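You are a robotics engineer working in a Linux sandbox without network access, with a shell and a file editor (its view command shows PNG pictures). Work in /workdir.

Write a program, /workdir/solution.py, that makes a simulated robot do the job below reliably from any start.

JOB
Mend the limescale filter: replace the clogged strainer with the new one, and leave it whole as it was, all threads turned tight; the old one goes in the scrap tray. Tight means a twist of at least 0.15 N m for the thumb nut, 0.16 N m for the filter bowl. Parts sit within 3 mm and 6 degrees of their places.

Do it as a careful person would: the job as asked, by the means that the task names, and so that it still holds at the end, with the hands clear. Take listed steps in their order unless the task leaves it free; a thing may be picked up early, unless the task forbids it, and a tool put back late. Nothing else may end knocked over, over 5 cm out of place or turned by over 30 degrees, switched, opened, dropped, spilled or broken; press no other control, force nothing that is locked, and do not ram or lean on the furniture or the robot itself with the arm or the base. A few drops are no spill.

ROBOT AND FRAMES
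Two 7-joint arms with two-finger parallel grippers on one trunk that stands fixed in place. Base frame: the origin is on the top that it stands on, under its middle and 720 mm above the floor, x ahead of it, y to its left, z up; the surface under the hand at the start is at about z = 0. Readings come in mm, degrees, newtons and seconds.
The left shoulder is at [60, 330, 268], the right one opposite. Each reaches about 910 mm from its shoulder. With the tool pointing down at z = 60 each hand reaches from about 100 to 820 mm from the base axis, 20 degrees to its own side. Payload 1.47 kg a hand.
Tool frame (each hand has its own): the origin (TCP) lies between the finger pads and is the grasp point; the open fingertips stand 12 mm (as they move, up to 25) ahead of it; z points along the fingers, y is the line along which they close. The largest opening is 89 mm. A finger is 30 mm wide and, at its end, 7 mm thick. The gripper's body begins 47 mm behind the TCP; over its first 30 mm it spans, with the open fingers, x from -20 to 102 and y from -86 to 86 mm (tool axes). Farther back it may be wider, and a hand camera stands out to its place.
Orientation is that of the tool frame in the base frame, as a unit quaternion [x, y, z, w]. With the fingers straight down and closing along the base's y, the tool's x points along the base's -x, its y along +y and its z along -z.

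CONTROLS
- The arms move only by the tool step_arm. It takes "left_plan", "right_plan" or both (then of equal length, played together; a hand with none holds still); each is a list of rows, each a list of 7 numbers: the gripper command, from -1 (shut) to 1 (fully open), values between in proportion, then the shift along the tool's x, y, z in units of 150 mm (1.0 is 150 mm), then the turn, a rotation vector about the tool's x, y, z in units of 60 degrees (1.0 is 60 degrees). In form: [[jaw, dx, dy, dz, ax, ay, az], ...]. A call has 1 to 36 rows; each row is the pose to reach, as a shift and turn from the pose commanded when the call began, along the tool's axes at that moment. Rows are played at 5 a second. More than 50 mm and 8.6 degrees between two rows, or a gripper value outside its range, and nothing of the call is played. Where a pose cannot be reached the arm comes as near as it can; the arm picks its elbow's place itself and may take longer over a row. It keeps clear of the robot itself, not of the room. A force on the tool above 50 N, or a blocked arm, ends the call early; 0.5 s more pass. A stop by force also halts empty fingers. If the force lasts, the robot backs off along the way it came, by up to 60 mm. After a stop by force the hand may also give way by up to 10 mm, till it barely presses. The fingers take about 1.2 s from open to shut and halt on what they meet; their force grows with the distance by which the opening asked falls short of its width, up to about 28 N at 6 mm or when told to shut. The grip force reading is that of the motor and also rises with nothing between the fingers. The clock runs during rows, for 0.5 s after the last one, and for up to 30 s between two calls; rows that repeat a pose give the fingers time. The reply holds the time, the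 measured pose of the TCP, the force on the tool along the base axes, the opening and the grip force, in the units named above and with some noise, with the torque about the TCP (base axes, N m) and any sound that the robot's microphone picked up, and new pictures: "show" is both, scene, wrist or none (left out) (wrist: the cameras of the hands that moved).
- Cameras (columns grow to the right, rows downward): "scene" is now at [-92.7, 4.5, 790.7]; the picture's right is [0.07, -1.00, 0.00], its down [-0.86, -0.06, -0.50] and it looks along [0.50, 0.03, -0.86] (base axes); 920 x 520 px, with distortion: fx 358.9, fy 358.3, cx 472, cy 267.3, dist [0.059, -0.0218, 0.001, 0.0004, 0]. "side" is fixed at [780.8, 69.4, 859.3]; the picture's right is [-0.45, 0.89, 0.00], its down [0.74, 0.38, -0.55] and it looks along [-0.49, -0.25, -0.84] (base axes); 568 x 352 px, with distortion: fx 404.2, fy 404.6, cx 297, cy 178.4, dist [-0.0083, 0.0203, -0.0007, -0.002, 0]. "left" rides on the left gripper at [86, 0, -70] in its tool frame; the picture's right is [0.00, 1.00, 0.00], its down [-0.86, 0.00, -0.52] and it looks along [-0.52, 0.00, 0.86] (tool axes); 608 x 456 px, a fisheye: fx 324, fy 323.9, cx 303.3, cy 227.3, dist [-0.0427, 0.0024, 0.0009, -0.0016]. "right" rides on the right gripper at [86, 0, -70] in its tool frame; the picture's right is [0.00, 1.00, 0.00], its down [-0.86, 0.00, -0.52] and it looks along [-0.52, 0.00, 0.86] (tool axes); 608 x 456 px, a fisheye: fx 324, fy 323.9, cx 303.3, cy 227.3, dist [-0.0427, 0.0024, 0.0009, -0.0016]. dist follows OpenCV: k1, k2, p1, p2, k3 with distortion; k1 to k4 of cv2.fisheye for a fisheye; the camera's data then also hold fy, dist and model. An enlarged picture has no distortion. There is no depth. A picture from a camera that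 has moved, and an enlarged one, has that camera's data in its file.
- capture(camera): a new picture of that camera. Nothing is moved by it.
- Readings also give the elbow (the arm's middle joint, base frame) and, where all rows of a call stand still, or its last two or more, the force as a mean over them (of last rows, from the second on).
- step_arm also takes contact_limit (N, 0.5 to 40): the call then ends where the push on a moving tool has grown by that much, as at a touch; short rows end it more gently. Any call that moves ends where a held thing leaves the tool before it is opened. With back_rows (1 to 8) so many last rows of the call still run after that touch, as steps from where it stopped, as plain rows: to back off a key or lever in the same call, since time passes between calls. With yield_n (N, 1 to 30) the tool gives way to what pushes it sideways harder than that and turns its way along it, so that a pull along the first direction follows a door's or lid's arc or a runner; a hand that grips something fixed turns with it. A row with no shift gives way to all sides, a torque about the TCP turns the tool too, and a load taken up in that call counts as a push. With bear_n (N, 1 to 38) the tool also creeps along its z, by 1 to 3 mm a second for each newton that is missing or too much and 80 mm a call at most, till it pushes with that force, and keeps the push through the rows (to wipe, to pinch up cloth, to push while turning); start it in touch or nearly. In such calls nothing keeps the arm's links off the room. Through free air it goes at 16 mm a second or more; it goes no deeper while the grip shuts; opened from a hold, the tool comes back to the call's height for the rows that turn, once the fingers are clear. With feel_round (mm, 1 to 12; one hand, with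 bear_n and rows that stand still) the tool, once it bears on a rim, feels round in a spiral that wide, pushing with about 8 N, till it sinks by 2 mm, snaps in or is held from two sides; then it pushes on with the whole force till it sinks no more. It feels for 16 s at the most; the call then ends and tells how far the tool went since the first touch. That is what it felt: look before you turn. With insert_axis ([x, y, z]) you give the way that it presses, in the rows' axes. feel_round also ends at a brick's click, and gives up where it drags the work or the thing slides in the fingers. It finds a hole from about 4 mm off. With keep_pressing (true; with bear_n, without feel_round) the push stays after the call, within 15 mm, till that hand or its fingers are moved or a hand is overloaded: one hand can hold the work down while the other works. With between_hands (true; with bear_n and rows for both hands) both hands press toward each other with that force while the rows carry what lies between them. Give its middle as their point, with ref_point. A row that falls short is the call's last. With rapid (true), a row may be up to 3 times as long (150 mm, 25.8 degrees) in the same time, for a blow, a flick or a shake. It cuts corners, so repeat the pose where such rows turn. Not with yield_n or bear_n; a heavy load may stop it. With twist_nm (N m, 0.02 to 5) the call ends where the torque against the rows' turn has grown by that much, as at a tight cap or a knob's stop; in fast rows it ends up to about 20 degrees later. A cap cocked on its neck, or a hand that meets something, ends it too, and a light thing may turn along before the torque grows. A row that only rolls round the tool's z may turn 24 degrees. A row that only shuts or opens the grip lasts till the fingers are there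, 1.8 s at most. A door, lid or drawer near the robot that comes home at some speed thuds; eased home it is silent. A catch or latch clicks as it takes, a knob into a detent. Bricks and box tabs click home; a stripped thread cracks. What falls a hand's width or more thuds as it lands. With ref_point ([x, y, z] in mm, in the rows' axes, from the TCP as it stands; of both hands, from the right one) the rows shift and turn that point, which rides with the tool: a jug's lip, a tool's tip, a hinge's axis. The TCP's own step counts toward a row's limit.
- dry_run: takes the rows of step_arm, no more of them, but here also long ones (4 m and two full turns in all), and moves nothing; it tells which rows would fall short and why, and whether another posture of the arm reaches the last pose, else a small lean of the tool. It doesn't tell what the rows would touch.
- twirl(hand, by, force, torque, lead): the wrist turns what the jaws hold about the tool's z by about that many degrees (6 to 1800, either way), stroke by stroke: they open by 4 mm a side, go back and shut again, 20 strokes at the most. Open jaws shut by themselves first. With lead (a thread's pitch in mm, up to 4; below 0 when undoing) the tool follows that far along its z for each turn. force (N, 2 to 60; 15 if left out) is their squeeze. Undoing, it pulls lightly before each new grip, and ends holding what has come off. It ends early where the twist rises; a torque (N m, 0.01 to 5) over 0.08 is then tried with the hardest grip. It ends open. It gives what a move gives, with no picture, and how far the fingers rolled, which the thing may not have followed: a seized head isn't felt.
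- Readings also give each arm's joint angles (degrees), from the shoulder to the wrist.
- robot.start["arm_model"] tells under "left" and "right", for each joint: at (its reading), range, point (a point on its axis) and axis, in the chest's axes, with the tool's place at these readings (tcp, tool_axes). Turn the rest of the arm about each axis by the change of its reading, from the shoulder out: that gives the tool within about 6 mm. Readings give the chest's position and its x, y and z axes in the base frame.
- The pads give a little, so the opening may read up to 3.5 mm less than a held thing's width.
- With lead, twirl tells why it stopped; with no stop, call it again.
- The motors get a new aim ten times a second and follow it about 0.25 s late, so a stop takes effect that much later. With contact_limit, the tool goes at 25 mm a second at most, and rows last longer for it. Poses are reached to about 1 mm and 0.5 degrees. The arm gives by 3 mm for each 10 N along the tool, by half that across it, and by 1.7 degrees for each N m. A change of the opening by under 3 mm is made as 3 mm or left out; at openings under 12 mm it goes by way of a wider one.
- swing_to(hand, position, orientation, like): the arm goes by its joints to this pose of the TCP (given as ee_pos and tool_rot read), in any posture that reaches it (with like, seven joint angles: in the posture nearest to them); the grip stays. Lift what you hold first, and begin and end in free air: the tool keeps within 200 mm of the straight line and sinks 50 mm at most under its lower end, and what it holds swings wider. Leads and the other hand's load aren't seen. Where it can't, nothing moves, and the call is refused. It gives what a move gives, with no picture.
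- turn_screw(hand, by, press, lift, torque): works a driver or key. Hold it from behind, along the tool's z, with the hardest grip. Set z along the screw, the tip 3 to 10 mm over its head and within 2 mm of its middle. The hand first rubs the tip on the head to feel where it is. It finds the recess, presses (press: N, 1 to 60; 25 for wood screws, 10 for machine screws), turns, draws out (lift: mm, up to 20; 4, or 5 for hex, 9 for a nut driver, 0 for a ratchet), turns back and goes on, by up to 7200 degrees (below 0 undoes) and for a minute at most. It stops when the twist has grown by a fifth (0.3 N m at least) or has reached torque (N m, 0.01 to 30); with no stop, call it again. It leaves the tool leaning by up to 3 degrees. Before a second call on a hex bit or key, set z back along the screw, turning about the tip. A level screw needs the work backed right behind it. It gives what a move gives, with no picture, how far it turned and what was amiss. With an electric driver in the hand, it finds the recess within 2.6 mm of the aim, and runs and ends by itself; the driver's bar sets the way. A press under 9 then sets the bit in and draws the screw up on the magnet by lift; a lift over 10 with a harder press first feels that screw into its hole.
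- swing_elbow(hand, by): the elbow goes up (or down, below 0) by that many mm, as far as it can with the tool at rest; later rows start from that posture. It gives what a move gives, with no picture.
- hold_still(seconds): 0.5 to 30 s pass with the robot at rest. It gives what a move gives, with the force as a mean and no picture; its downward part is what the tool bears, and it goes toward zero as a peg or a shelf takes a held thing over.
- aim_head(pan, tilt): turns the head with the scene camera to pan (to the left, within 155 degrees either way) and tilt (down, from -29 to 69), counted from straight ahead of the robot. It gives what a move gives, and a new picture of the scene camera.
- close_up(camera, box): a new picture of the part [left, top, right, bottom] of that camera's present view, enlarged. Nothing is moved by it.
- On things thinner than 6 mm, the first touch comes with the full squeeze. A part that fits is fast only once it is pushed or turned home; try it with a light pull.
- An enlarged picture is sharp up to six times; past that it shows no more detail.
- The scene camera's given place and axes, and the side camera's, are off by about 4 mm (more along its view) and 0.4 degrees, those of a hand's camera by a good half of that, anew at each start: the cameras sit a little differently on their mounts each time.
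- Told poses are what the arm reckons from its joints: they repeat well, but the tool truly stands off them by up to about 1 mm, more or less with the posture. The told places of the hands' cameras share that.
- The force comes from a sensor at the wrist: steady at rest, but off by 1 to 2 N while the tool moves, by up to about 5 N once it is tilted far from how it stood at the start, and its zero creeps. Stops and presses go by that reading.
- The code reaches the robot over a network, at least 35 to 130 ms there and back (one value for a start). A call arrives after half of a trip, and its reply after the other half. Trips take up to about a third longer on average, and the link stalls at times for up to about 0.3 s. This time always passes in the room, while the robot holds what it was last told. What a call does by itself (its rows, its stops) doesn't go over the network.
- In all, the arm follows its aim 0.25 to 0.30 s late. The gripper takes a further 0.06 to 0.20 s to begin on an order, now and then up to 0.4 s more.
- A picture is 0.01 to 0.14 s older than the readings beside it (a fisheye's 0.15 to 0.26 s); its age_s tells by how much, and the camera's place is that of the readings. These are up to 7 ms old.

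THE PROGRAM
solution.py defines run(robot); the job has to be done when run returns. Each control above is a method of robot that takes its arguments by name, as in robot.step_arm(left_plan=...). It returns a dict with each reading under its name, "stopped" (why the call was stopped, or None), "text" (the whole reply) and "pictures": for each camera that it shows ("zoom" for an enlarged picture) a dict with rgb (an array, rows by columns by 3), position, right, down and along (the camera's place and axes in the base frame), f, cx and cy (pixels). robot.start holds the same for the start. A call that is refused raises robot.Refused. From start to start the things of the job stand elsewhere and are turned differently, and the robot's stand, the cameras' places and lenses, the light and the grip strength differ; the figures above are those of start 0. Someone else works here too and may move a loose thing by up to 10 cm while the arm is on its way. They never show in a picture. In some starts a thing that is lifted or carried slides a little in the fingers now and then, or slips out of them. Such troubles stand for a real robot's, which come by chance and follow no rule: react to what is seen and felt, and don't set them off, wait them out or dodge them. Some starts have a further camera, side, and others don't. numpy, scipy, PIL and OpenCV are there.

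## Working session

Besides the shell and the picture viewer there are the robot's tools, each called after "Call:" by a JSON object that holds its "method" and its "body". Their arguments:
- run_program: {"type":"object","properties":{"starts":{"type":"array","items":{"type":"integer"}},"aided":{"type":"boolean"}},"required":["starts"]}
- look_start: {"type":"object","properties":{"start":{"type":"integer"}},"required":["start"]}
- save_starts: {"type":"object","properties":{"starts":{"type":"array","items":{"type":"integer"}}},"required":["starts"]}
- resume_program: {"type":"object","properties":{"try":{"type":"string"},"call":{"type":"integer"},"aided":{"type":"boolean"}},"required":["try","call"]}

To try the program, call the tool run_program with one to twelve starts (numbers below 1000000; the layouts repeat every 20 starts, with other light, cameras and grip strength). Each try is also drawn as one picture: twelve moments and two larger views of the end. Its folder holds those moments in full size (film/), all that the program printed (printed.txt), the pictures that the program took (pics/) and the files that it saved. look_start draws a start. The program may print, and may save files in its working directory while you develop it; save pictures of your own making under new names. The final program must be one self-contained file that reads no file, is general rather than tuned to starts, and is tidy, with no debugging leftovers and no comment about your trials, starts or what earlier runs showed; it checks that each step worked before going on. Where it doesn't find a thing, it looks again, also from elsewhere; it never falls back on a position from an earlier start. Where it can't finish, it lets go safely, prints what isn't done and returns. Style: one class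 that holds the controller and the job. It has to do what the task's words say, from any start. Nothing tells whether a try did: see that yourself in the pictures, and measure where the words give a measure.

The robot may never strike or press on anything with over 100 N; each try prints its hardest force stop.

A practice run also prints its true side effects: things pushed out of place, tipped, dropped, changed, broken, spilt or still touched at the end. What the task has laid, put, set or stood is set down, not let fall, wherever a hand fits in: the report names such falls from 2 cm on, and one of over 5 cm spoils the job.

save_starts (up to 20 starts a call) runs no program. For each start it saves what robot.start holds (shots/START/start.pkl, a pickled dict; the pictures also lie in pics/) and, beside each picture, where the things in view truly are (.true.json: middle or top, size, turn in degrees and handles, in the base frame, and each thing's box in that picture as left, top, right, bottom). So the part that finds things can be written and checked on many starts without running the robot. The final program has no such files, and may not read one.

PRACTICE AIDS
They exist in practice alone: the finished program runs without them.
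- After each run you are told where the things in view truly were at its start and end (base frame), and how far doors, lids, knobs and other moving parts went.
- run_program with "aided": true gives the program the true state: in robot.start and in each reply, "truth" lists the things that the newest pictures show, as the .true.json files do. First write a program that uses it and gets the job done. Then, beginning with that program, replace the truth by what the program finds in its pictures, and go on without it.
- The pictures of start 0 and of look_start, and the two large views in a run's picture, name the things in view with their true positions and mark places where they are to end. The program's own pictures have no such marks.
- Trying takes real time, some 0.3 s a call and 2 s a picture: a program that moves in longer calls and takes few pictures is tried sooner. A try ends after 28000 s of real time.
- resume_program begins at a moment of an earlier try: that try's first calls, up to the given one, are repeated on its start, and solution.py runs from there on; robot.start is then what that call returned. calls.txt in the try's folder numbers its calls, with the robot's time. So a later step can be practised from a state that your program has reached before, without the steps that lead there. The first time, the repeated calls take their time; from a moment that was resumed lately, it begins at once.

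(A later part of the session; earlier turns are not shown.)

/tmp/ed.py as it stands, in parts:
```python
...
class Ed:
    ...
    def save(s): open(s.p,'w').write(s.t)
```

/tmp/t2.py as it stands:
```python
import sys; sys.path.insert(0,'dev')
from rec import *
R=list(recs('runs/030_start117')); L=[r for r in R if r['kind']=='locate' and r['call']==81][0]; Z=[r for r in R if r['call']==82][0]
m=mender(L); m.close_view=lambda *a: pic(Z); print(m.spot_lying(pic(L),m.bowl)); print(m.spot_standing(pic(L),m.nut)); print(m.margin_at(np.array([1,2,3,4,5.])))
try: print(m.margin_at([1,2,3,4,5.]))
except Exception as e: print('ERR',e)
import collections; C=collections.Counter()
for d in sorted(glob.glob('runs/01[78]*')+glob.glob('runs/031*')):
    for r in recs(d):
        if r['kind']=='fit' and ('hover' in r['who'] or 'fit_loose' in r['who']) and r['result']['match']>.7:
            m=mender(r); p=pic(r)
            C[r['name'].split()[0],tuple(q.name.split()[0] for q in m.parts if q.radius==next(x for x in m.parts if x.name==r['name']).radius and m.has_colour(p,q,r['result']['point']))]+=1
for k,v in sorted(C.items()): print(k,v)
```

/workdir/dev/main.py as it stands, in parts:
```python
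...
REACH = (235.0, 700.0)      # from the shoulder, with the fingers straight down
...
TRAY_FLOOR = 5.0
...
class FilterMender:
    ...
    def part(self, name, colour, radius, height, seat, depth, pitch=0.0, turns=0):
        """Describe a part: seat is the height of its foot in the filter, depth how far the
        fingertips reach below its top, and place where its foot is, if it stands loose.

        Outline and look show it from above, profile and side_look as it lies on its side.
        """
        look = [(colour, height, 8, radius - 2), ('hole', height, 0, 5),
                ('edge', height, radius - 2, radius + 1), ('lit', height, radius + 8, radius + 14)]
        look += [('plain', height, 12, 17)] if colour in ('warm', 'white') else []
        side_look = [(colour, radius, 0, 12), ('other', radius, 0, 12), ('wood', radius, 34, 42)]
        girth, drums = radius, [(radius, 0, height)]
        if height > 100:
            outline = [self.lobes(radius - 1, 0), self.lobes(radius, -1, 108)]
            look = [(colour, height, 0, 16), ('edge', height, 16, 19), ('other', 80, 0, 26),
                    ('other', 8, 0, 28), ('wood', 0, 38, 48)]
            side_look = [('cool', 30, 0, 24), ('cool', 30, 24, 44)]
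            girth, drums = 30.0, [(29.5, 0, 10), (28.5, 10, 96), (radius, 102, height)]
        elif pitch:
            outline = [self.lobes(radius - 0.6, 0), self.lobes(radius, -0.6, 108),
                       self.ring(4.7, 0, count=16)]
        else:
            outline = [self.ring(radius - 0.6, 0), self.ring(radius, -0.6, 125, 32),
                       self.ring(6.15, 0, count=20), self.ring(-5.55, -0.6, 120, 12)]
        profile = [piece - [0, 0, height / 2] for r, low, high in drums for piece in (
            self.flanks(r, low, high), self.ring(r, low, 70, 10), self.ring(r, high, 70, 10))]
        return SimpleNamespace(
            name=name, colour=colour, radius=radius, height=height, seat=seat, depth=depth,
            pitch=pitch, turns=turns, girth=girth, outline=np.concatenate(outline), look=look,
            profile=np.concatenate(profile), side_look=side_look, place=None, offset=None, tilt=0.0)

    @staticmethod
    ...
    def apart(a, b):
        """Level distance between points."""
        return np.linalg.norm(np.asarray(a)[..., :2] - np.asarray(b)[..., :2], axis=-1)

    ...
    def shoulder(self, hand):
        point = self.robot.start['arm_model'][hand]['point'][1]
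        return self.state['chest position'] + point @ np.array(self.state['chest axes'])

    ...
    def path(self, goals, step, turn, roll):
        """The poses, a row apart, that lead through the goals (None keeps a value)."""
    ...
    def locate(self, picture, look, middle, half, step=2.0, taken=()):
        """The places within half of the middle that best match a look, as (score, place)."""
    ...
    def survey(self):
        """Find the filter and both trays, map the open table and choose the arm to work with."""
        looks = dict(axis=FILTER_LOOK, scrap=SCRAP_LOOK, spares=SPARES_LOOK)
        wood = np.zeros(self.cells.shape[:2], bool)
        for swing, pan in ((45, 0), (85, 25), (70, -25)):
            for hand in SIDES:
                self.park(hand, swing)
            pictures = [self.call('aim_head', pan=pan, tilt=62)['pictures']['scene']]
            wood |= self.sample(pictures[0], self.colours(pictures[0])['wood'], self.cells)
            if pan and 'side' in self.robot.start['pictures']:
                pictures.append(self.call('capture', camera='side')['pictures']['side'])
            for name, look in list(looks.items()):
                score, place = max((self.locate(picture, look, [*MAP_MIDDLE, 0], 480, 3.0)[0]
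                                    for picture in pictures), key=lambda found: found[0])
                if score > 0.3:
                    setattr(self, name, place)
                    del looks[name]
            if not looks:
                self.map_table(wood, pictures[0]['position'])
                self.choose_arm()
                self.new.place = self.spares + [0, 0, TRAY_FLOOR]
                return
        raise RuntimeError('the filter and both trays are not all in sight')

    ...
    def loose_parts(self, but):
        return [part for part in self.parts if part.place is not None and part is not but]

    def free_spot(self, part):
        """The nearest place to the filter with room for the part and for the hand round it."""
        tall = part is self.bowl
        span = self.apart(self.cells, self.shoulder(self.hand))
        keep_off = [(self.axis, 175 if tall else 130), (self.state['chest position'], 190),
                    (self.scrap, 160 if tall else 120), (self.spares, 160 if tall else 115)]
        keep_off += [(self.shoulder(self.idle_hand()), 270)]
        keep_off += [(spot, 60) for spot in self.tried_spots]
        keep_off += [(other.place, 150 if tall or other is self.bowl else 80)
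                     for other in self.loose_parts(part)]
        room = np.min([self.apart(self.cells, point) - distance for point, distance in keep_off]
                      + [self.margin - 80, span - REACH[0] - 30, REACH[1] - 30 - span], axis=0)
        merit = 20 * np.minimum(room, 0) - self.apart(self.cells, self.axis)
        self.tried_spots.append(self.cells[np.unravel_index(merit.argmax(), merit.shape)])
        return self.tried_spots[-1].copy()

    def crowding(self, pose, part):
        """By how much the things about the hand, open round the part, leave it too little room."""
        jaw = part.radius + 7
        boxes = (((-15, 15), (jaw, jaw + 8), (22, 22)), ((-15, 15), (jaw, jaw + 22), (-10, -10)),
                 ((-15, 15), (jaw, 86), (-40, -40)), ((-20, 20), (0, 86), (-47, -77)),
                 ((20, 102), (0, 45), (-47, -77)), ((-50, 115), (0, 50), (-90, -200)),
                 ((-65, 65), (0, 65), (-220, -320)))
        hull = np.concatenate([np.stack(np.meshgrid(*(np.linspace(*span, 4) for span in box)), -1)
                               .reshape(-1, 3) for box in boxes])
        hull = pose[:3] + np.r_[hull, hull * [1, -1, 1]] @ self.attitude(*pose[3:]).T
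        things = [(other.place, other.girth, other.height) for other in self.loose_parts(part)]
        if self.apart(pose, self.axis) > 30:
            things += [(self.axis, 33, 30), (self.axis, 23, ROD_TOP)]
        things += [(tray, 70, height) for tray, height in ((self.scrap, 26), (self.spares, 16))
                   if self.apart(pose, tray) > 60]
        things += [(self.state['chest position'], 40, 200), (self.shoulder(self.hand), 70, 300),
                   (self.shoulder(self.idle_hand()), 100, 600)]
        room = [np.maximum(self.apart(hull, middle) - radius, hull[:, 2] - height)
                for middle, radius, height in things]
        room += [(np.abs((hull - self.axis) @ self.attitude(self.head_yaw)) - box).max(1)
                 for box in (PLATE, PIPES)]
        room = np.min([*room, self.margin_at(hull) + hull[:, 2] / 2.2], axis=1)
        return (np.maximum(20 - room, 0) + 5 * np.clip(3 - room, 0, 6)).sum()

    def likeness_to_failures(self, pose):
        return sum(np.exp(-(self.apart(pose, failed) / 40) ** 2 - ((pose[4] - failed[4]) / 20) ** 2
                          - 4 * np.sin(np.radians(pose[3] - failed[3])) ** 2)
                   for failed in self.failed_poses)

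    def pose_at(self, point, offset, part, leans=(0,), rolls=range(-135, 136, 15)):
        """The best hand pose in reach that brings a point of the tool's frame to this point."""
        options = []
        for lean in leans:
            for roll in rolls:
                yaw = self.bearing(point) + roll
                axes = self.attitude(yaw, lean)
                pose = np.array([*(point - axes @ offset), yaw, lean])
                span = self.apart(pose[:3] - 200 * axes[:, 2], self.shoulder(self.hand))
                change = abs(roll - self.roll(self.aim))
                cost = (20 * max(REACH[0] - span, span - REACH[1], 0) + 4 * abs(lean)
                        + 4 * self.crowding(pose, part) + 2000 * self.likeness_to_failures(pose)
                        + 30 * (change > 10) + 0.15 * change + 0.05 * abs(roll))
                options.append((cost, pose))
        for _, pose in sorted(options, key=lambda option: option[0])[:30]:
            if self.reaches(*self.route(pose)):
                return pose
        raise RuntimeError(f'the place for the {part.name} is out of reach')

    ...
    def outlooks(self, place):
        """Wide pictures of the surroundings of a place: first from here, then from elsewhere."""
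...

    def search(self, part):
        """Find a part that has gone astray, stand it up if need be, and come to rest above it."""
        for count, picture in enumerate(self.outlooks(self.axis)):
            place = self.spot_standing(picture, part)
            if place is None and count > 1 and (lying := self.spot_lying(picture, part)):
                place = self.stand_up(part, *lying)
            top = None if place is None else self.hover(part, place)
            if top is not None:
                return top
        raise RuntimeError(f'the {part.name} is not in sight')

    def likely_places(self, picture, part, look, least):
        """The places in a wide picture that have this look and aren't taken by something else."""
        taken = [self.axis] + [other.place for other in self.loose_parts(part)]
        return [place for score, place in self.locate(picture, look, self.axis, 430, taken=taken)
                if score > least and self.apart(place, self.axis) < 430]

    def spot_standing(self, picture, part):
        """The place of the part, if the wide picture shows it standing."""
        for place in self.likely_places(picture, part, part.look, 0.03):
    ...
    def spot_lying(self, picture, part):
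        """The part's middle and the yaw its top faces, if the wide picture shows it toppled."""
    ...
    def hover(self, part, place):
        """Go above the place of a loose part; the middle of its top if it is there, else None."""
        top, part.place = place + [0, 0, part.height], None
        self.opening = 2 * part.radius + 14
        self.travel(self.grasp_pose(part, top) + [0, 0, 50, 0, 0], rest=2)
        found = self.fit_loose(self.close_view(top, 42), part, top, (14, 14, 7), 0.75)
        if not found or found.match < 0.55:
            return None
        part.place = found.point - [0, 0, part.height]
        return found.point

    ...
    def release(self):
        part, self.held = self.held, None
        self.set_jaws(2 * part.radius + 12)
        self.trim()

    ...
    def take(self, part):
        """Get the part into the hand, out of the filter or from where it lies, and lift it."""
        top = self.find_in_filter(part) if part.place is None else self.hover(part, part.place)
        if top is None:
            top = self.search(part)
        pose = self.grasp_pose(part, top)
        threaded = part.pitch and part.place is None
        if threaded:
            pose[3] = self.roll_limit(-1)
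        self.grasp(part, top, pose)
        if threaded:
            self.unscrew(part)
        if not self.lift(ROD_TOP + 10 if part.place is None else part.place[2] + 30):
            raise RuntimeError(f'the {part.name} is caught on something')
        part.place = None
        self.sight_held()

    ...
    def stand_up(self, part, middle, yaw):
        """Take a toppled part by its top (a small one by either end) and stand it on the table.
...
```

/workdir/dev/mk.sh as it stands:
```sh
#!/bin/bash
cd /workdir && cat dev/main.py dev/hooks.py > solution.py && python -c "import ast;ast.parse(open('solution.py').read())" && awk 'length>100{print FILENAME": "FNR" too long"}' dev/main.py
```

View /workdir/v/a.png

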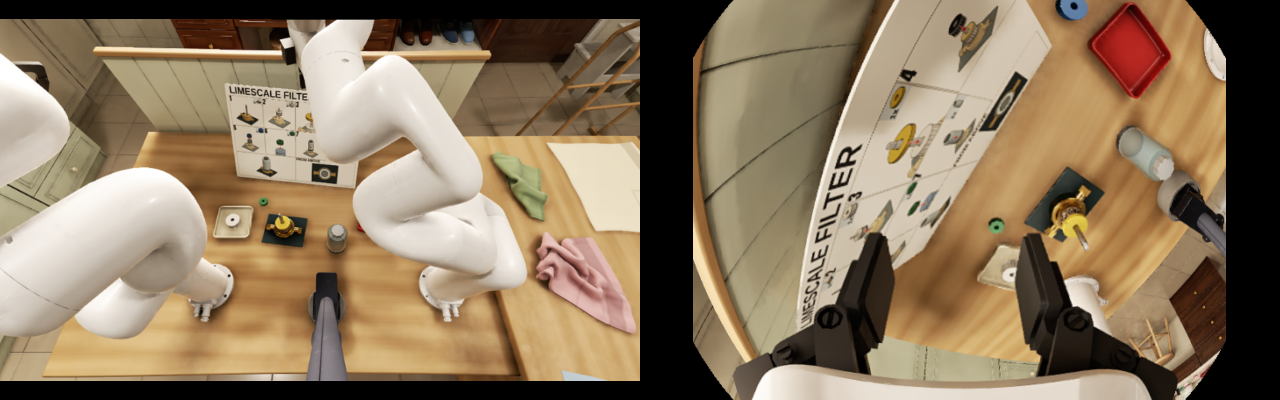

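```bash
cd /workdir && grep DROP runs/033_start106/log.txt | cut -c1-90; cat > /tmp/e.py <<'E'
import sys; sys.path.insert(0,'/tmp'); from ed import Ed
e=Ed()
e.fn('search','''
    def search(self, part):
        """Find a part that has gone astray, stand it up if need be, and come to rest above it."""
        for middle in [self.axis] if part.last is None else [part.last, self.axis]:
            for count, picture in enumerate(self.outlooks(middle)):
                place = self.spot_standing(picture, part)
                if place is None and count > 1 and (lying := self.spot_lying(picture, part)):
                    place = self.stand_up(part, *lying)
                top = None if place is None else self.hover(part, place)
                if top is not None:
                    return top
        raise RuntimeError(f'the {part.name} is not in sight')
''')
e.fn('likely_places','''
    def likely_places(self, picture, part, look, least):
        """The places in reach that have this look and aren't taken by something else."""
        taken = [self.axis] + [other.place for other in self.loose_parts(part)]
        found = self.locate(picture, look, self.aim[:3] * [1, 1, 0], 400, taken=taken)
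        return [place for score, place in found
                if score > least and self.apart(place, self.shoulder(self.hand)) < REACH[1] + 120]
''')
e.rep("""            profile=np.concatenate(profile), side_look=side_look, place=None, offset=None, tilt=0.0)""",
"""            profile=np.concatenate(profile), side_look=side_look,
            place=None, last=None, offset=None, tilt=0.0)""")
e.rep("""        \"\"\"Describe a part: seat is the height of its foot in the filter, depth how far the
        fingertips reach below its top, and place where its foot is, if it stands loose.

        Outline and look show it from above, profile and side_look as it lies on its side.
""","""        \"\"\"Describe a part: seat is the height of its foot in the filter, depth how far the
        fingertips reach below its top.

        Outline and look show it from above, profile and side_look as it lies on its side. Place
        is where it stands loose, last where to look if it goes astray; offset (of its top, in the
        tool's frame) and tilt tell how it sits in the fingers.
""")
e.rep("""        part.place = place
        self.release()""","""        part.place = part.last = place
        self.release()""")
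e.rep("""            part.place = None
            self.release()""","""            part.place, part.last = None, self.aim[:3]
            self.release()""")
e.rep("self.new.place = self.spares + [0, 0, TRAY_FLOOR]","self.new.place = self.new.last = self.spares + [0, 0, TRAY_FLOOR]")
e.rep("(self.scrap, 160 if tall else 120), (self.spares, 160 if tall else 115)]","(self.scrap, 160 if tall else 127), (self.spares, 160 if tall else 122)]")
e.rep("""        things += [(tray, 70, height) for tray, height in ((self.scrap, 26), (self.spares, 16))
                   if self.apart(pose, tray) > 60]
""","")
e.rep("""        room += [(np.abs((hull - self.axis)""","""        room += [np.maximum(np.abs(self.apart(hull, tray) - 59) - 11, hull[:, 2] - rim)
                 for tray, rim in ((self.scrap, 26), (self.spares, 16))
                 if self.apart(point, tray) > 20]
        room += [(np.abs((hull - self.axis)""")
e.rep("def crowding(self, pose, part):","def crowding(self, pose, part, point):")
e.rep('"""By how much the things about the hand, open round the part, leave it too little room."""','"""By how much the hand, open round the part at this point, lacks room."""')
e.rep("        if self.apart(pose, self.axis) > 30:\n            things","        if self.apart(point, self.axis) > 30:\n            things")
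e.rep("""                cost = (20 * max(REACH[0] - span, span - REACH[1], 0) + 4 * abs(lean)
                        + 4 * self.crowding(pose, part) + 2000 * self.likeness_to_failures(pose)
""","""                cost = (20 * max(REACH[0] - span, span - REACH[1], 0) + 20 * abs(lean)
                        + 4 * self.crowding(pose, part, point)
                        + 2000 * self.likeness_to_failures(pose)
""")
e.save()
E
python /tmp/e.py; dev/mk.sh; python /tmp/t3.py; sed -i 's/^m=mender(L); /m=mender(L); m.aim=np.r_[L["tcp"],0,0]; /' /tmp/t2.py; python /tmp/t2.py | head -3
```

```text
151 TROUBLE DROP softener cartridge [298.3,59.7,190.,163.3,0.]
186 TROUBLE DROP carbon cartridge [269.,117.1,190.,200.,0.]
248 TROUBLE DROP carbon cartridge [387.7,-228.7,190.,16.9,-0.4]
nut [35  1  1  3]
spacer [-90.  31.] 0 5
spacer [38  1  0  0  0  1]
carbon [37  3]
(array([246.16, -64.51,  30.  ]), np.float64(-82.82722547401356))
None
0.0
```

Call:
{"method": "run_program", "body": {"starts": [120,121,122,123,125,126,127,129,133,136,138,139], "aided": true}}

```text
start 120: the program ran to its end; ended at 1163 s after 745 calls; force stops 0; side effects: none; picture: runs/034_start120/film.png
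truly, at the start (base frame, mm): filter head middle [406.0, -92.0, 60.0], turned -91.0 degrees; new strainer middle [365.0, 209.0, 16.0], turned -69.0 degrees; spacer disc middle [406.0, -92.0, 60.0], turned -91.0 degrees; carbon cartridge middle [406.0, -92.0, 75.0], turned -91.0 degrees; softener cartridge middle [406.0, -92.0, 97.0], turned -91.0 degrees; thumb nut middle [406.0, -92.0, 114.0], turned -91.0 degrees; filter bowl middle [406.0, -92.0, 84.0], turned -91.0 degrees; clogged strainer middle [406.0, -92.0, 45.0], turned -91.0 degrees; filter scrap tray top [339.0, -243.0, 5.0], turned -90.0 degrees; scrap tray middle [339.0, -243.0, 13.0], turned -90.0 degrees; limescale filter leaflet middle [610.0, 1.0, 133.0], turned -89.0 degrees; spares tray middle [365.0, 209.0, 8.0], turned -69.0 degrees
truly, at the end (base frame, mm): filter head middle [406.0, -92.0, 60.0], turned -91.0 degrees; new strainer middle [407.0, -93.0, 45.0], turned -106.0 degrees; spacer disc middle [406.0, -92.0, 60.0], turned -78.0 degrees; carbon cartridge middle [406.0, -92.0, 75.0], turned -92.0 degrees; softener cartridge middle [406.0, -92.0, 97.0], turned -91.0 degrees; thumb nut middle [406.0, -92.0, 114.0], turned 118.0 degrees; filter bowl middle [278.0, -123.0, 29.0], turned 27.0 degrees; clogged strainer middle [331.0, -242.0, 16.0], turned -104.0 degrees; filter scrap tray top [332.0, -242.0, 5.0], turned -89.0 degrees; scrap tray middle [332.0, -242.0, 13.0], turned -89.0 degrees; limescale filter leaflet middle [610.0, 1.0, 133.0], turned -89.0 degrees
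Trying again: the carbon cartridge slipped out of the fingers
Trying again: the fingers missed the spacer disc
Trying again: the filter bowl slipped out of the fingers
Trying again: the fingers met something beside the filter bowl
Trying again: the fingers met something beside the filter bowl
Trying again: the fingers met something beside the filter bowl
Trying again: the fingers met something beside the filter bowl
Trying again: the fingers met something beside the filter bowl
Trying again: the fingers met something beside the filter bowl
Trying again: the fingers met something beside the filter bowl
Trying again: the fingers met something beside the filter bowl
Stopped: the fingers met something beside the filter bowl. Not done: fit the filter bowl.

start 121: the program ran to its end; ended at 676 s after 411 calls; force stops 0; side effects: none; picture: runs/034_start121/film.png
truly, at the start (base frame, mm): filter head middle [245.0, 148.0, 60.0], turned -108.0 degrees; new strainer middle [244.0, 305.0, 16.0], turned -90.0 degrees; spacer disc middle [245.0, 148.0, 60.0], turned -108.0 degrees; carbon cartridge middle [245.0, 148.0, 75.0], turned -108.0 degrees; softener cartridge middle [245.0, 148.0, 97.0], turned -108.0 degrees; thumb nut middle [245.0, 148.0, 114.0], turned -108.0 degrees; filter bowl middle [245.0, 148.0, 84.0], turned -108.0 degrees; clogged strainer middle [245.0, 148.0, 45.0], turned -108.0 degrees; filter scrap tray top [253.0, -143.0, 5.0], turned -90.0 degrees; limescale filter leaflet middle [526.0, 110.0, 133.0], turned -90.0 degrees; spares tray middle [244.0, 305.0, 8.0], turned -90.0 degrees; scrap tray middle [253.0, -143.0, 13.0], turned -90.0 degrees
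truly, at the end (base frame, mm): filter head middle [245.0, 148.0, 60.0], turned -108.0 degrees; new strainer middle [245.0, 148.0, 45.0], turned -95.0 degrees; spacer disc middle [245.0, 147.0, 60.0], turned -64.0 degrees; carbon cartridge middle [245.0, 148.0, 75.0], turned -123.0 degrees; softener cartridge middle [245.0, 147.0, 97.0], turned 132.0 degrees; thumb nut middle [245.0, 148.0, 114.0], turned 80.0 degrees; filter bowl middle [245.0, 148.0, 84.0], turned 3.0 degrees; clogged strainer middle [253.0, -142.0, 16.0], turned -134.0 degrees; filter scrap tray top [253.0, -143.0, 5.0], turned -90.0 degrees; spares tray middle [244.0, 305.0, 8.0], turned -90.0 degrees; limescale filter leaflet middle [526.0, 110.0, 133.0], turned -90.0 degrees; scrap tray middle [253.0, -143.0, 13.0], turned -90.0 degrees
The filter is mended.

start 122: the program ran to its end; ended at 704 s after 431 calls; force stops 0; side effects: none; picture: runs/034_start122/film.png
truly, at the start (base frame, mm): filter head middle [357.0, -98.0, 60.0], turned -42.0 degrees; new strainer middle [161.0, 84.0, 16.0], turned -33.0 degrees; spacer disc middle [357.0, -98.0, 60.0], turned -42.0 degrees; carbon cartridge middle [357.0, -98.0, 75.0], turned -42.0 degrees; softener cartridge middle [357.0, -98.0, 97.0], turned -42.0 degrees; thumb nut middle [357.0, -98.0, 114.0], turned -42.0 degrees; filter bowl middle [357.0, -98.0, 84.0], turned -42.0 degrees; clogged strainer middle [357.0, -98.0, 45.0], turned -42.0 degrees; filter scrap tray top [463.0, -213.0, 5.0], turned -55.0 degrees; limescale filter leaflet middle [483.0, 106.0, 133.0], turned -49.0 degrees; scrap tray middle [463.0, -213.0, 13.0], turned -55.0 degrees; spares tray middle [161.0, 84.0, 8.0], turned -33.0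 degrees
truly, at the end (base frame, mm): filter head middle [357.0, -98.0, 60.0], turned -42.0 degrees; new strainer middle [357.0, -98.0, 45.0], turned -73.0 degrees; spacer disc middle [358.0, -98.0, 60.0], turned 0.0 degrees; carbon cartridge middle [358.0, -98.0, 75.0], turned -43.0 degrees; softener cartridge middle [357.0, -98.0, 97.0], turned -78.0 degrees; thumb nut middle [357.0, -98.0, 114.0], turned 179.0 degrees; filter bowl middle [357.0, -98.0, 84.0], turned 67.0 degrees; clogged strainer middle [465.0, -216.0, 16.0], turned -65.0 degrees; filter scrap tray top [463.0, -213.0, 5.0], turned -55.0 degrees; limescale filter leaflet middle [483.0, 106.0, 133.0], turned -49.0 degrees; scrap tray middle [463.0, -213.0, 13.0], turned -55.0 degrees; spares tray middle [161.0, 84.0, 8.0], turned -33.0 degrees
Trying again: the fingers missed the spacer disc
The filter is mended.

start 123: the program ran to its end; ended at 657 s after 412 calls; force stops 0; side effects: none; picture: runs/034_start123/film.png
truly, at the start (base frame, mm): filter head middle [373.0, -113.0, 60.0], turned -32.0 degrees; new strainer middle [167.0, 43.0, 16.0], turned -31.0 degrees; spacer disc middle [373.0, -113.0, 60.0], turned -32.0 degrees; carbon cartridge middle [373.0, -113.0, 75.0], turned -32.0 degrees; softener cartridge middle [373.0, -113.0, 97.0], turned -32.0 degrees; thumb nut middle [373.0, -113.0, 114.0], turned -32.0 degrees; filter bowl middle [373.0, -113.0, 84.0], turned -32.0 degrees; clogged strainer middle [373.0, -113.0, 45.0], turned -32.0 degrees; filter scrap tray top [482.0, -275.0, 5.0], turned -45.0 degrees; limescale filter leaflet middle [513.0, 96.0, 133.0], turned -47.0 degrees; scrap tray middle [482.0, -275.0, 13.0], turned -45.0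 degrees
truly, at the end (base frame, mm): filter head middle [373.0, -113.0, 60.0], turned -32.0 degrees; new strainer middle [372.0, -113.0, 45.0], turned -70.0 degrees; spacer disc middle [372.0, -112.0, 60.0], turned -16.0 degrees; carbon cartridge middle [372.0, -112.0, 75.0], turned -32.0 degrees; softener cartridge middle [372.0, -112.0, 97.0], turned -92.0 degrees; thumb nut middle [373.0, -113.0, 114.0], turned 176.0 degrees; filter bowl middle [373.0, -113.0, 84.0], turned 79.0 degrees; clogged strainer middle [481.0, -273.0, 16.0], turned -59.0 degrees; filter scrap tray top [482.0, -275.0, 5.0], turned -45.0 degrees; limescale filter leaflet middle [513.0, 96.0, 133.0], turned -47.0 degrees; scrap tray middle [482.0, -275.0, 13.0], turned -45.0 degrees; spares tray middle [167.0, 43.0, 8.0], turned -31.0 degrees
The filter is mended.

start 125: the program ran to its end; ended at 754 s after 461 calls; force stops 0; side effects: none; picture: runs/034_start125/film.png
truly, at the start (base frame, mm): filter head middle [214.0, 126.0, 60.0], turned -78.0 degrees; new strainer middle [255.0, 308.0, 16.0], turned -71.0 degrees; spacer disc middle [214.0, 126.0, 60.0], turned -78.0 degrees; carbon cartridge middle [214.0, 126.0, 75.0], turned -78.0 degrees; softener cartridge middle [214.0, 126.0, 97.0], turned -78.0 degrees; thumb nut middle [214.0, 126.0, 114.0], turned -78.0 degrees; filter bowl middle [214.0, 126.0, 84.0], turned -78.0 degrees; clogged strainer middle [214.0, 126.0, 45.0], turned -78.0 degrees; filter scrap tray top [279.0, -137.0, 5.0], turned -99.0 degrees; limescale filter leaflet middle [519.0, 116.0, 133.0], turned -88.0 degrees; scrap tray middle [279.0, -137.0, 13.0], turned -99.0 degrees; spares tray middle [255.0, 308.0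, 8.0], turned -71.0 degrees
truly, at the end (base frame, mm): filter head middle [214.0, 126.0, 60.0], turned -78.0 degrees; new strainer middle [214.0, 127.0, 45.0], turned -74.0 degrees; spacer disc middle [215.0, 126.0, 60.0], turned -169.0 degrees; carbon cartridge middle [214.0, 126.0, 75.0], turned -79.0 degrees; softener cartridge middle [214.0, 127.0, 97.0], turned -79.0 degrees; thumb nut middle [214.0, 126.0, 114.0], turned 89.0 degrees; filter bowl middle [214.0, 126.0, 84.0], turned 36.0 degrees; clogged strainer middle [277.0, -136.0, 16.0], turned -108.0 degrees; filter scrap tray top [279.0, -137.0, 5.0], turned -99.0 degrees; spares tray middle [255.0, 308.0, 8.0], turned -71.0 degrees; limescale filter leaflet middle [519.0, 116.0, 133.0], turned -88.0 degrees; scrap tray middle [279.0, -137.0, 13.0], turned -99.0 degrees
Trying again: the spacer disc slipped out of the fingers
Trying again: the carbon cartridge slipped out of the fingers
The filter is mended.

start 126: the program ran to its end; ended at 698 s after 413 calls; force stops 0; side effects: none; picture: runs/034_start126/film.png
truly, at the start (base frame, mm): filter head middle [233.0, 133.0, 60.0], turned -97.0 degrees; new strainer middle [259.0, 298.0, 16.0], turned -90.0 degrees; spacer disc middle [233.0, 133.0, 60.0], turned -97.0 degrees; carbon cartridge middle [233.0, 133.0, 75.0], turned -97.0 degrees; softener cartridge middle [233.0, 133.0, 97.0], turned -97.0 degrees; thumb nut middle [233.0, 133.0, 114.0], turned -97.0 degrees; filter bowl middle [233.0, 133.0, 84.0], turned -97.0 degrees; clogged strainer middle [233.0, 133.0, 45.0], turned -97.0 degrees; filter scrap tray top [272.0, -168.0, 5.0], turned -106.0 degrees; limescale filter leaflet middle [506.0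, 104.0, 133.0], turned -98.0 degrees; scrap tray middle [272.0, -168.0, 13.0], turned -106.0 degrees; spares tray middle [259.0, 298.0, 8.0], turned -90.0 degrees
truly, at the end (base frame, mm): filter head middle [233.0, 133.0, 60.0], turned -97.0 degrees; new strainer middle [233.0, 134.0, 45.0], turned -93.0 degrees; spacer disc middle [233.0, 134.0, 60.0], turned -98.0 degrees; carbon cartridge middle [233.0, 133.0, 75.0], turned -128.0 degrees; softener cartridge middle [234.0, 134.0, 97.0], turned 173.0 degrees; thumb nut middle [233.0, 133.0, 114.0], turned 89.0 degrees; filter bowl middle [233.0, 133.0, 84.0], turned 10.0 degrees; clogged strainer middle [273.0, -166.0, 16.0], turned -129.0 degrees; filter scrap tray top [272.0, -168.0, 5.0], turned -106.0 degrees; spares tray middle [259.0, 298.0, 8.0], turned -90.0 degrees; limescale filter leaflet middle [509.0, 117.0, 133.0], turned -96.0 degrees; scrap tray middle [272.0, -168.0, 13.0], turned -106.0 degrees
The filter is mended.

start 127: the program ran to its end; ended at 693 s after 440 calls; force stops 0; side effects: none; picture: runs/034_start127/film.png
truly, at the start (base frame, mm): filter head middle [325.0, -34.0, 60.0], turned -28.0 degrees; new strainer middle [169.0, 33.0, 16.0], turned -42.0 degrees; spacer disc middle [325.0, -34.0, 60.0], turned -28.0 degrees; carbon cartridge middle [325.0, -34.0, 75.0], turned -28.0 degrees; softener cartridge middle [325.0, -34.0, 97.0], turned -28.0 degrees; thumb nut middle [325.0, -34.0, 114.0], turned -28.0 degrees; filter bowl middle [325.0, -34.0, 84.0], turned -28.0 degrees; clogged strainer middle [325.0, -34.0, 45.0], turned -28.0 degrees; filter scrap tray top [531.0, -280.0, 5.0], turned -51.0 degrees; limescale filter leaflet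 middle [516.0, 93.0, 133.0], turned -46.0 degrees; scrap tray middle [531.0, -280.0, 13.0], turned -51.0 degrees; spares tray middle [169.0, 33.0, 8.0], turned -42.0 degrees
truly, at the end (base frame, mm): filter head middle [326.0, -34.0, 60.0], turned -28.0 degrees; new strainer middle [326.0, -34.0, 45.0], turned -70.0 degrees; spacer disc middle [326.0, -34.0, 60.0], turned -34.0 degrees; carbon cartridge middle [326.0, -34.0, 75.0], turned -93.0 degrees; softener cartridge middle [326.0, -34.0, 97.0], turned -29.0 degrees; thumb nut middle [326.0, -34.0, 114.0], turned 165.0 degrees; filter bowl middle [326.0, -34.0, 84.0], turned 81.0 degrees; clogged strainer middle [532.0, -277.0, 16.0], turned -70.0 degrees; filter scrap tray top [531.0, -280.0, 5.0], turned -51.0 degrees; limescale filter leaflet middle [516.0, 93.0, 133.0], turned -46.0 degrees; spares tray middle [169.0, 33.0, 8.0], turned -42.0 degrees; scrap tray middle [531.0, -280.0, 13.0], turned -51.0 degrees
Trying again: the fingers missed the spacer disc
The filter is mended.

start 129: the program ran to its end; ended at 775 s after 483 calls; force stops 0; side effects: none; picture: runs/034_start129/film.png
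truly, at the start (base frame, mm): filter head middle [217.0, 132.0, 60.0], turned -128.0 degrees; new strainer middle [240.0, 322.0, 16.0], turned -95.0 degrees; spacer disc middle [217.0, 132.0, 60.0], turned -128.0 degrees; carbon cartridge middle [217.0, 132.0, 75.0], turned -128.0 degrees; softener cartridge middle [217.0, 132.0, 97.0], turned -128.0 degrees; thumb nut middle [217.0, 132.0, 114.0], turned -128.0 degrees; filter bowl middle [217.0, 132.0, 84.0], turned -128.0 degrees; clogged strainer middle [217.0, 132.0, 45.0], turned -128.0 degrees; filter scrap tray top [267.0, -125.0, 5.0], turned -90.0 degrees; limescale filter leaflet middle [507.0, 77.0, 133.0], turned -97.0 degrees; scrap tray middle [267.0, -125.0, 13.0], turned -90.0 degrees
truly, at the end (base frame, mm): filter head middle [217.0, 132.0, 60.0], turned -128.0 degrees; new strainer middle [217.0, 132.0, 45.0], turned -99.0 degrees; spacer disc middle [217.0, 132.0, 60.0], turned -82.0 degrees; carbon cartridge middle [218.0, 132.0, 75.0], turned -22.0 degrees; softener cartridge middle [217.0, 132.0, 97.0], turned -127.0 degrees; thumb nut middle [217.0, 132.0, 114.0], turned 76.0 degrees; filter bowl middle [217.0, 132.0, 84.0], turned 62.0 degrees; clogged strainer middle [268.0, -125.0, 16.0], turned -154.0 degrees; filter scrap tray top [267.0, -125.0, 5.0], turned -90.0 degrees; spares tray middle [240.0, 322.0, 8.0], turned -95.0 degrees; limescale filter leaflet middle [507.0, 77.0, 133.0], turned -97.0 degrees; scrap tray middle [267.0, -125.0, 13.0], turned -90.0 degrees
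Trying again: the fingers missed the filter bowl
The filter is mended.

start 133: the program ran to its end; ended at 749 s after 486 calls; force stops 0; side effects: none; picture: runs/034_start133/film.png
truly, at the start (base frame, mm): filter head middle [215.0, 144.0, 60.0], turned -100.0 degrees; new strainer middle [297.0, 338.0, 16.0], turned -73.0 degrees; spacer disc middle [215.0, 144.0, 60.0], turned -100.0 degrees; carbon cartridge middle [215.0, 144.0, 75.0], turned -100.0 degrees; softener cartridge middle [215.0, 144.0, 97.0], turned -100.0 degrees; thumb nut middle [215.0, 144.0, 114.0], turned -100.0 degrees; filter bowl middle [215.0, 144.0, 84.0], turned -100.0 degrees; clogged strainer middle [215.0, 144.0, 45.0], turned -100.0 degrees; filter scrap tray top [328.0, -106.0, 5.0], turned -98.0 degrees; limescale filter leaflet middle [576.0, 164.0, 133.0], turned -90.0 degrees; scrap tray middle [328.0, -106.0, 13.0], turned -98.0 degrees; spares tray middle [297.0, 338.0, 8.0], turned -73.0 degrees
truly, at the end (base frame, mm): filter head middle [215.0, 144.0, 60.0], turned -100.0 degrees; new strainer middle [215.0, 143.0, 45.0], turned -75.0 degrees; spacer disc middle [216.0, 144.0, 60.0], turned -100.0 degrees; carbon cartridge middle [216.0, 144.0, 75.0], turned -100.0 degrees; softener cartridge middle [216.0, 144.0, 97.0], turned -70.0 degrees; thumb nut middle [215.0, 144.0, 114.0], turned 64.0 degrees; filter bowl middle [215.0, 144.0, 84.0], turned 15.0 degrees; clogged strainer middle [327.0, -106.0, 16.0], turned -132.0 degrees; filter scrap tray top [328.0, -106.0, 5.0], turned -98.0 degrees; spares tray middle [297.0, 338.0, 8.0], turned -73.0 degrees; scrap tray middle [328.0, -106.0, 13.0], turned -98.0 degrees; limescale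 filter leaflet middle [576.0, 164.0, 133.0], turned -90.0 degrees
Trying again: the new strainer sits askew in the fingers
Trying again: the fingers missed the filter bowl
The filter is mended.

start 136: the program ran to its end; ended at 695 s after 415 calls; force stops 0; side effects: none; picture: runs/034_start136/film.png
truly, at the start (base frame, mm): filter head middle [346.0, -2.0, 60.0], turned -46.0 degrees; new strainer middle [163.0, 52.0, 16.0], turned -64.0 degrees; spacer disc middle [346.0, -2.0, 60.0], turned -46.0 degrees; carbon cartridge middle [346.0, -2.0, 75.0], turned -46.0 degrees; softener cartridge middle [346.0, -2.0, 97.0], turned -46.0 degrees; thumb nut middle [346.0, -2.0, 114.0], turned -46.0 degrees; filter bowl middle [346.0, -2.0, 84.0], turned -46.0 degrees; clogged strainer middle [346.0, -2.0, 45.0], turned -46.0 degrees; filter scrap tray top [456.0, -213.0, 5.0], turned -47.0 degrees; limescale filter leaflet middle [490.0, 116.0, 133.0], turned -46.0 degrees; scrap tray middle [456.0, -213.0, 13.0], turned -47.0 degrees; spares tray middle [163.0, 52.0, 8.0], turned -64.0 degrees
truly, at the end (base frame, mm): filter head middle [346.0, -2.0, 60.0], turned -46.0 degrees; new strainer middle [346.0, -2.0, 45.0], turned -90.0 degrees; spacer disc middle [346.0, -2.0, 60.0], turned -92.0 degrees; carbon cartridge middle [346.0, -2.0, 75.0], turned -86.0 degrees; softener cartridge middle [346.0, -2.0, 97.0], turned -4.0 degrees; thumb nut middle [346.0, -2.0, 114.0], turned 86.0 degrees; filter bowl middle [346.0, -2.0, 84.0], turned 63.0 degrees; clogged strainer middle [459.0, -212.0, 16.0], turned -77.0 degrees; filter scrap tray top [456.0, -213.0, 5.0], turned -47.0 degrees; limescale filter leaflet middle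 [490.0, 116.0, 133.0], turned -46.0 degrees; spares tray middle [163.0, 52.0, 8.0], turned -64.0 degrees; scrap tray middle [456.0, -213.0, 13.0], turned -47.0 degrees
The filter is mended.

start 138: the program ran to its end; ended at 657 s after 428 calls; force stops 0; side effects: none; picture: runs/034_start138/film.png
truly, at the start (base frame, mm): filter head middle [386.0, -102.0, 60.0], turned -15.0 degrees; new strainer middle [205.0, 28.0, 16.0], turned -17.0 degrees; spacer disc middle [386.0, -102.0, 60.0], turned -15.0 degrees; carbon cartridge middle [386.0, -102.0, 75.0], turned -15.0 degrees; softener cartridge middle [386.0, -102.0, 97.0], turned -15.0 degrees; thumb nut middle [386.0, -102.0, 114.0], turned -15.0 degrees; filter bowl middle [386.0, -102.0, 84.0], turned -15.0 degrees; clogged strainer middle [386.0, -102.0, 45.0], turned -15.0 degrees; filter scrap tray top [529.0, -282.0, 5.0], turned -54.0 degrees; limescale filter leaflet middle [508.0, 96.0, 133.0], turned -47.0 degrees; scrap tray middle [529.0, -282.0, 13.0], turned -54.0 degrees; wet flannel middle [939.0, -519.0, 55.0], its own corners [[1015.0, -416.0, 43.0], [950.0, -475.0, 43.0], [857.0, -644.0, 43.0], [1037.0, -552.0, 44.0]], 49% lying open; spares tray middle [205.0, 28.0, 8.0], turned -17.0 degrees
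truly, at the end (base frame, mm): filter head middle [386.0, -102.0, 60.0], turned -15.0 degrees; new strainer middle [386.0, -101.0, 45.0], turned -49.0 degrees; spacer disc middle [386.0, -102.0, 60.0], turned -13.0 degrees; carbon cartridge middle [386.0, -101.0, 75.0], turned -10.0 degrees; softener cartridge middle [386.0, -101.0, 97.0], turned -61.0 degrees; thumb nut middle [386.0, -102.0, 114.0], turned -154.0 degrees; filter bowl middle [386.0, -102.0, 84.0], turned 92.0 degrees; clogged strainer middle [530.0, -279.0, 16.0], turned -37.0 degrees; filter scrap tray top [529.0, -282.0, 5.0], turned -54.0 degrees; limescale filter leaflet middle [508.0, 96.0, 133.0], turned -47.0 degrees; spares tray middle [205.0, 28.0, 8.0], turned -17.0 degrees; scrap tray middle [529.0, -282.0, 13.0], turned -54.0 degrees
Trying again: the carbon cartridge slipped out of the fingers
The filter is mended.

start 139: the program ran to its end; ended at 662 s after 409 calls; force stops 0; side effects: none; picture: runs/034_start139/film.png
truly, at the start (base frame, mm): filter head middle [301.0, -77.0, 60.0], turned -52.0 degrees; new strainer middle [261.0, 171.0, 16.0], turned -97.0 degrees; spacer disc middle [301.0, -77.0, 60.0], turned -52.0 degrees; carbon cartridge middle [301.0, -77.0, 75.0], turned -52.0 degrees; softener cartridge middle [301.0, -77.0, 97.0], turned -52.0 degrees; thumb nut middle [301.0, -77.0, 114.0], turned -52.0 degrees; filter bowl middle [301.0, -77.0, 84.0], turned -52.0 degrees; clogged strainer middle [301.0, -77.0, 45.0], turned -52.0 degrees; filter scrap tray top [278.0, -269.0, 5.0], turned -86.0 degrees; limescale filter leaflet middle [514.0, 21.0, 133.0], turned -85.0 degrees; wet flannel middle [397.0, -730.0, 55.0], its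 own corners [[524.0, -712.0, 43.0], [436.0, -707.0, 43.0], [251.0, -761.0, 43.0], [443.0, -824.0, 44.0]], 49% lying open; scrap tray middle [278.0, -269.0, 13.0], turned -86.0 degrees; spares tray middle [261.0, 171.0, 8.0], turned -97.0 degrees
truly, at the end (base frame, mm): filter head middle [301.0, -77.0, 60.0], turned -52.0 degrees; new strainer middle [302.0, -77.0, 45.0], turned -120.0 degrees; spacer disc middle [301.0, -77.0, 60.0], turned -53.0 degrees; carbon cartridge middle [301.0, -78.0, 75.0], turned -53.0 degrees; softener cartridge middle [302.0, -77.0, 97.0], turned -53.0 degrees; thumb nut middle [301.0, -77.0, 114.0], turned 168.0 degrees; filter bowl middle [301.0, -77.0, 84.0], turned 52.0 degrees; clogged strainer middle [278.0, -268.0, 16.0], turned -63.0 degrees; filter scrap tray top [278.0, -269.0, 5.0], turned -86.0 degrees; limescale filter leaflet middle [514.0, 21.0, 133.0], turned -85.0 degrees; scrap tray middle [278.0, -269.0, 13.0], turned -86.0 degrees; spares tray middle [261.0, 171.0, 8.0], turned -97.0 degrees; wet flannel middle [397.0, -730.0, 55.0], its own corners [[524.0, -712.0, 43.0], [436.0, -707.0, 43.0], [251.0, -761.0, 43.0], [443.0, -824.0, 44.0]], 49% lying open
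The filter is mended.
```

```bash
cd /workdir && cp dev/main.py dev/main_v7.py; python dev/sum.py 034 | grep -vE 'CAL|MOVED new strainer' | cut -c1-135 | awk '/MOVED/{n++; if(n>4)next} !/MOVED/{n=0} 1'
```

```text
== runs/034_start120
   165 TROUBLE RuntimeError('the carbon cartridge slipped out of the fingers') | lay_aside carbon
   250 MOVED spacer disc [230.,95.,4.,-95.,0.] [181.,18.,4.,-96.,0.] | refit spacer dis
   251 TROUBLE RuntimeError('the fingers missed the spacer disc') | refit spacer dis
   400 MOVED filter bowl [235.,-54.,58.,-1.,0.] [274.,-130.,37.,22.,83.] | refit filter bow
   400 TROUBLE RuntimeError('the filter bowl slipped out of the fingers') | refit filter bow
   401 MOVED filter bowl [274.,-130.,37.,22.,83.] [278.,-124.,29.,27.,90.] | refit filter bow
   439 TROUBLE RuntimeError('the fingers met something beside the filter bowl') | refit filter bow
   477 TROUBLE RuntimeError('the fingers met something beside the filter bowl') | refit filter bow
   515 TROUBLE RuntimeError('the fingers met something beside the filter bowl') | refit filter bow
   553 MOVED clogged strainer [338.,-244.,16.,-104.,0.] [334.,-243.,16.,-103.,0.] | refit filter bow
   553 MOVED filter scrap tray [339.,-243.,5.,-90.,0.] [336.,-243.,5.,-88.,0.] | refit filter bow
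   553 MOVED scrap tray [339.,-243.,13.,-90.,0.] [336.,-243.,13.,-88.,0.] | refit filter bow
   553 TROUBLE RuntimeError('the fingers met something beside the filter bowl') | refit filter bow
   591 TROUBLE RuntimeError('the fingers met something beside the filter bowl') | refit filter bow
   592 MOVED filter scrap tray [336.,-243.,5.,-88.,0.] [333.,-243.,5.,-89.,0.] | refit filter bow
   592 MOVED scrap tray [336.,-243.,13.,-88.,0.] [333.,-243.,13.,-89.,0.] | refit filter bow
   629 TROUBLE RuntimeError('the fingers met something beside the filter bowl') | refit filter bow
   668 MOVED clogged strainer [334.,-243.,16.,-103.,0.] [331.,-243.,16.,-104.,0.] | refit filter bow
   668 TROUBLE RuntimeError('the fingers met something beside the filter bowl') | refit filter bow
   706 TROUBLE RuntimeError('the fingers met something beside the filter bowl') | refit filter bow
   744 TROUBLE RuntimeError('the fingers met something beside the filter bowl') | refit filter bow
   thumb nut:0.30,0.37
   END  t1163 head [406. -92. -91.] z [45.0, 60.0, 75.0, 97.0, 114.0, 29.0] yaw nut/bowl [-151, 118] old [-1.  0. 11.]
== runs/034_start121
   thumb nut:0.37 filter bowl:0.26,0.30
   END  t676 head [ 245.  148. -108.] z [45.0, 60.0, 75.0, 97.0, 114.0, 84.0] yaw nut/bowl [-172, 111] old [ 0.  1. 11.]
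== runs/034_start122
   242 MOVED spacer disc [586.,-190.,4.,-34.,0.] [624.,-265.,4.,-32.,0.] | refit spacer dis
   243 TROUBLE RuntimeError('the fingers missed the spacer disc') | refit spacer dis
   thumb nut:0.29,0.24,0.20,0.14,0.08,0.18 filter bowl:0.26,0.30
   END  t704 head [357. -98. -42.] z [45.0, 60.0, 75.0, 97.0, 114.0, 84.0] yaw nut/bowl [-139, 109] old [ 2. -3. 11.]
== runs/034_start123
   thumb nut:0.14,0.13,0.05,0.19,0.25,0.28 filter bowl:0.26,0.27
   END  t656 head [ 373. -113.  -32.] z [45.0, 60.0, 75.0, 97.0, 114.0, 84.0] yaw nut/bowl [-152, 111] old [-1.  2. 11.]
== runs/034_start125
   190 MOVED spacer disc [400.,-170.,39.,-125.,0.] [432.,-122.,6.,49.,179.] | lay_aside spacer
   190 TROUBLE RuntimeError('the spacer disc slipped out of the fingers') | lay_aside spacer
   210 MOVED spacer disc [432.,-122.,6.,49.,179.] [430.,-206.,4.,49.,180.] | lay_aside spacer
   280 MOVED clogged strainer [214.,126.,45.,-78.,0.] [277.,-136.,16.,-108.,0.] | refit spacer dis
   304 MOVED carbon cartridge [171.,-75.,41.,-83.,0.] [214.,126.,75.,-79.,0.] | refit carbon car
   304 TROUBLE RuntimeError('the carbon cartridge slipped out of the fingers') | refit carbon car
   thumb nut:0.01,-0.01,0.02,0.00,0.01,0.01,0.27,0.34 filter bowl:0.25,0.29
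   END  t754 head [214. 126. -78.] z [45.0, 60.0, 75.0, 97.0, 114.0, 84.0] yaw nut/bowl [167, 114] old [-2.  1. 11.]
== runs/034_start126
   186 MOVED limescale filter leaflet [506.,104.,133.,-98.,0.] [517.,95.,133.,-95.,0.] | lay_aside spacer
   187 MOVED limescale filter leaflet [517.,95.,133.,-95.,0.] [521.,99.,133.,-94.,0.] | lay_aside spacer
   193 MOVED limescale filter leaflet [521.,99.,133.,-94.,0.] [518.,100.,133.,-95.,0.] | lay_aside spacer
   195 MOVED limescale filter leaflet [518.,100.,133.,-95.,0.] [509.,117.,133.,-96.,0.] | discard clogged 
   thumb nut:0.31,0.34 filter bowl:0.32,0.30
   END  t698 head [233. 133. -97.] z [45.0, 60.0, 75.0, 97.0, 114.0, 84.0] yaw nut/bowl [-174, 107] old [ 1.  2. 11.]
== runs/034_start127
   237 MOVED spacer disc [500.,-140.,4.,-53.,0.] [441.,-150.,4.,-54.,0.] | refit spacer dis
   238 TROUBLE RuntimeError('the fingers missed the spacer disc') | refit spacer dis
   thumb nut:0.18,0.26,0.29 filter bowl:0.27,0.30
   END  t693 head [326. -34. -28.] z [45.0, 60.0, 75.0, 97.0, 114.0, 84.0] yaw nut/bowl [-167, 109] old [ 1.  3. 11.]
== runs/034_start129
   382 MOVED filter bowl [356.,225.,58.,-32.,0.] [351.,249.,30.,12.,90.] | refit filter bow
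   383 TROUBLE RuntimeError('the fingers missed the filter bowl') | refit filter bow
   426 SLIDE filter bowl [-58.1,-0.8,38.8,-64.7] | refit filter bow
   thumb nut:0.26,0.23,0.17,0.09,0.23,0.30 filter bowl:0.25,0.26
   END  t775 head [ 217.  132. -128.] z [45.0, 60.0, 75.0, 97.0, 114.0, 84.0] yaw nut/bowl [-156, -170] old [ 1.  0. 11.]
== runs/034_start133
   255 SLIDE new strainer [-0.7,-0.4,26.2,11.7] | refit new strain
   257 TROUBLE RuntimeError('the new strainer sits askew in the fingers') | refit new strain
   259 SLIDE new strainer [-1.1,-0.,26.6,-12.3] | refit new strain
   282 SLIDE new strainer [0.1,0.2,26.2,2.8] | refit new strain
   433 MOVED filter bowl [389.,130.,58.,-12.,0.] [443.,188.,58.,-8.,0.] | refit filter bow
   434 TROUBLE RuntimeError('the fingers missed the filter bowl') | refit filter bow
   SHORT refit new stra:217,218,219,220,221,222,223,224,225,226,227,228,229,230,231,232,233,234,235,240,241,242,243,244,245,246,247,248
   END  t749 head [ 215.  144. -100.] z [45.0, 60.0, 75.0, 97.0, 114.0, 84.0] yaw nut/bowl [164, 115] old [-1.  0. 11.]
== runs/034_start136
   375 SLIDE filter bowl [-1.1,0.1,73.9,0.7] | refit filter bow
   thumb nut:0.28,0.35 filter bowl:0.25,0.27
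   END  t695 head [346.  -2. -46.] z [45.0, 60.0, 75.0, 97.0, 114.0, 84.0] yaw nut/bowl [132, 109] old [ 3.  1. 11.]
== runs/034_start138
   165 TROUBLE RuntimeError('the carbon cartridge slipped out of the fingers') | lay_aside carbon
   278 SLIDE carbon cartridge [-0.6,-0.1,21.7,-0.3] | refit carbon car
   thumb nut:0.27,0.20,0.11,0.18,0.07,0.20 filter bowl:0.29,0.28
   END  t657 head [ 386. -102.  -15.] z [45.0, 60.0, 75.0, 97.0, 114.0, 84.0] yaw nut/bowl [-139, 107] old [ 1.  3. 11.]
== runs/034_start139
   thumb nut:0.28,0.28 filter bowl:0.63
   END  t662 head [301. -77. -52.] z [45.0, 60.0, 75.0, 97.0, 114.0, 84.0] yaw nut/bowl [-140, 104] old [ 0.  1. 11.]
```

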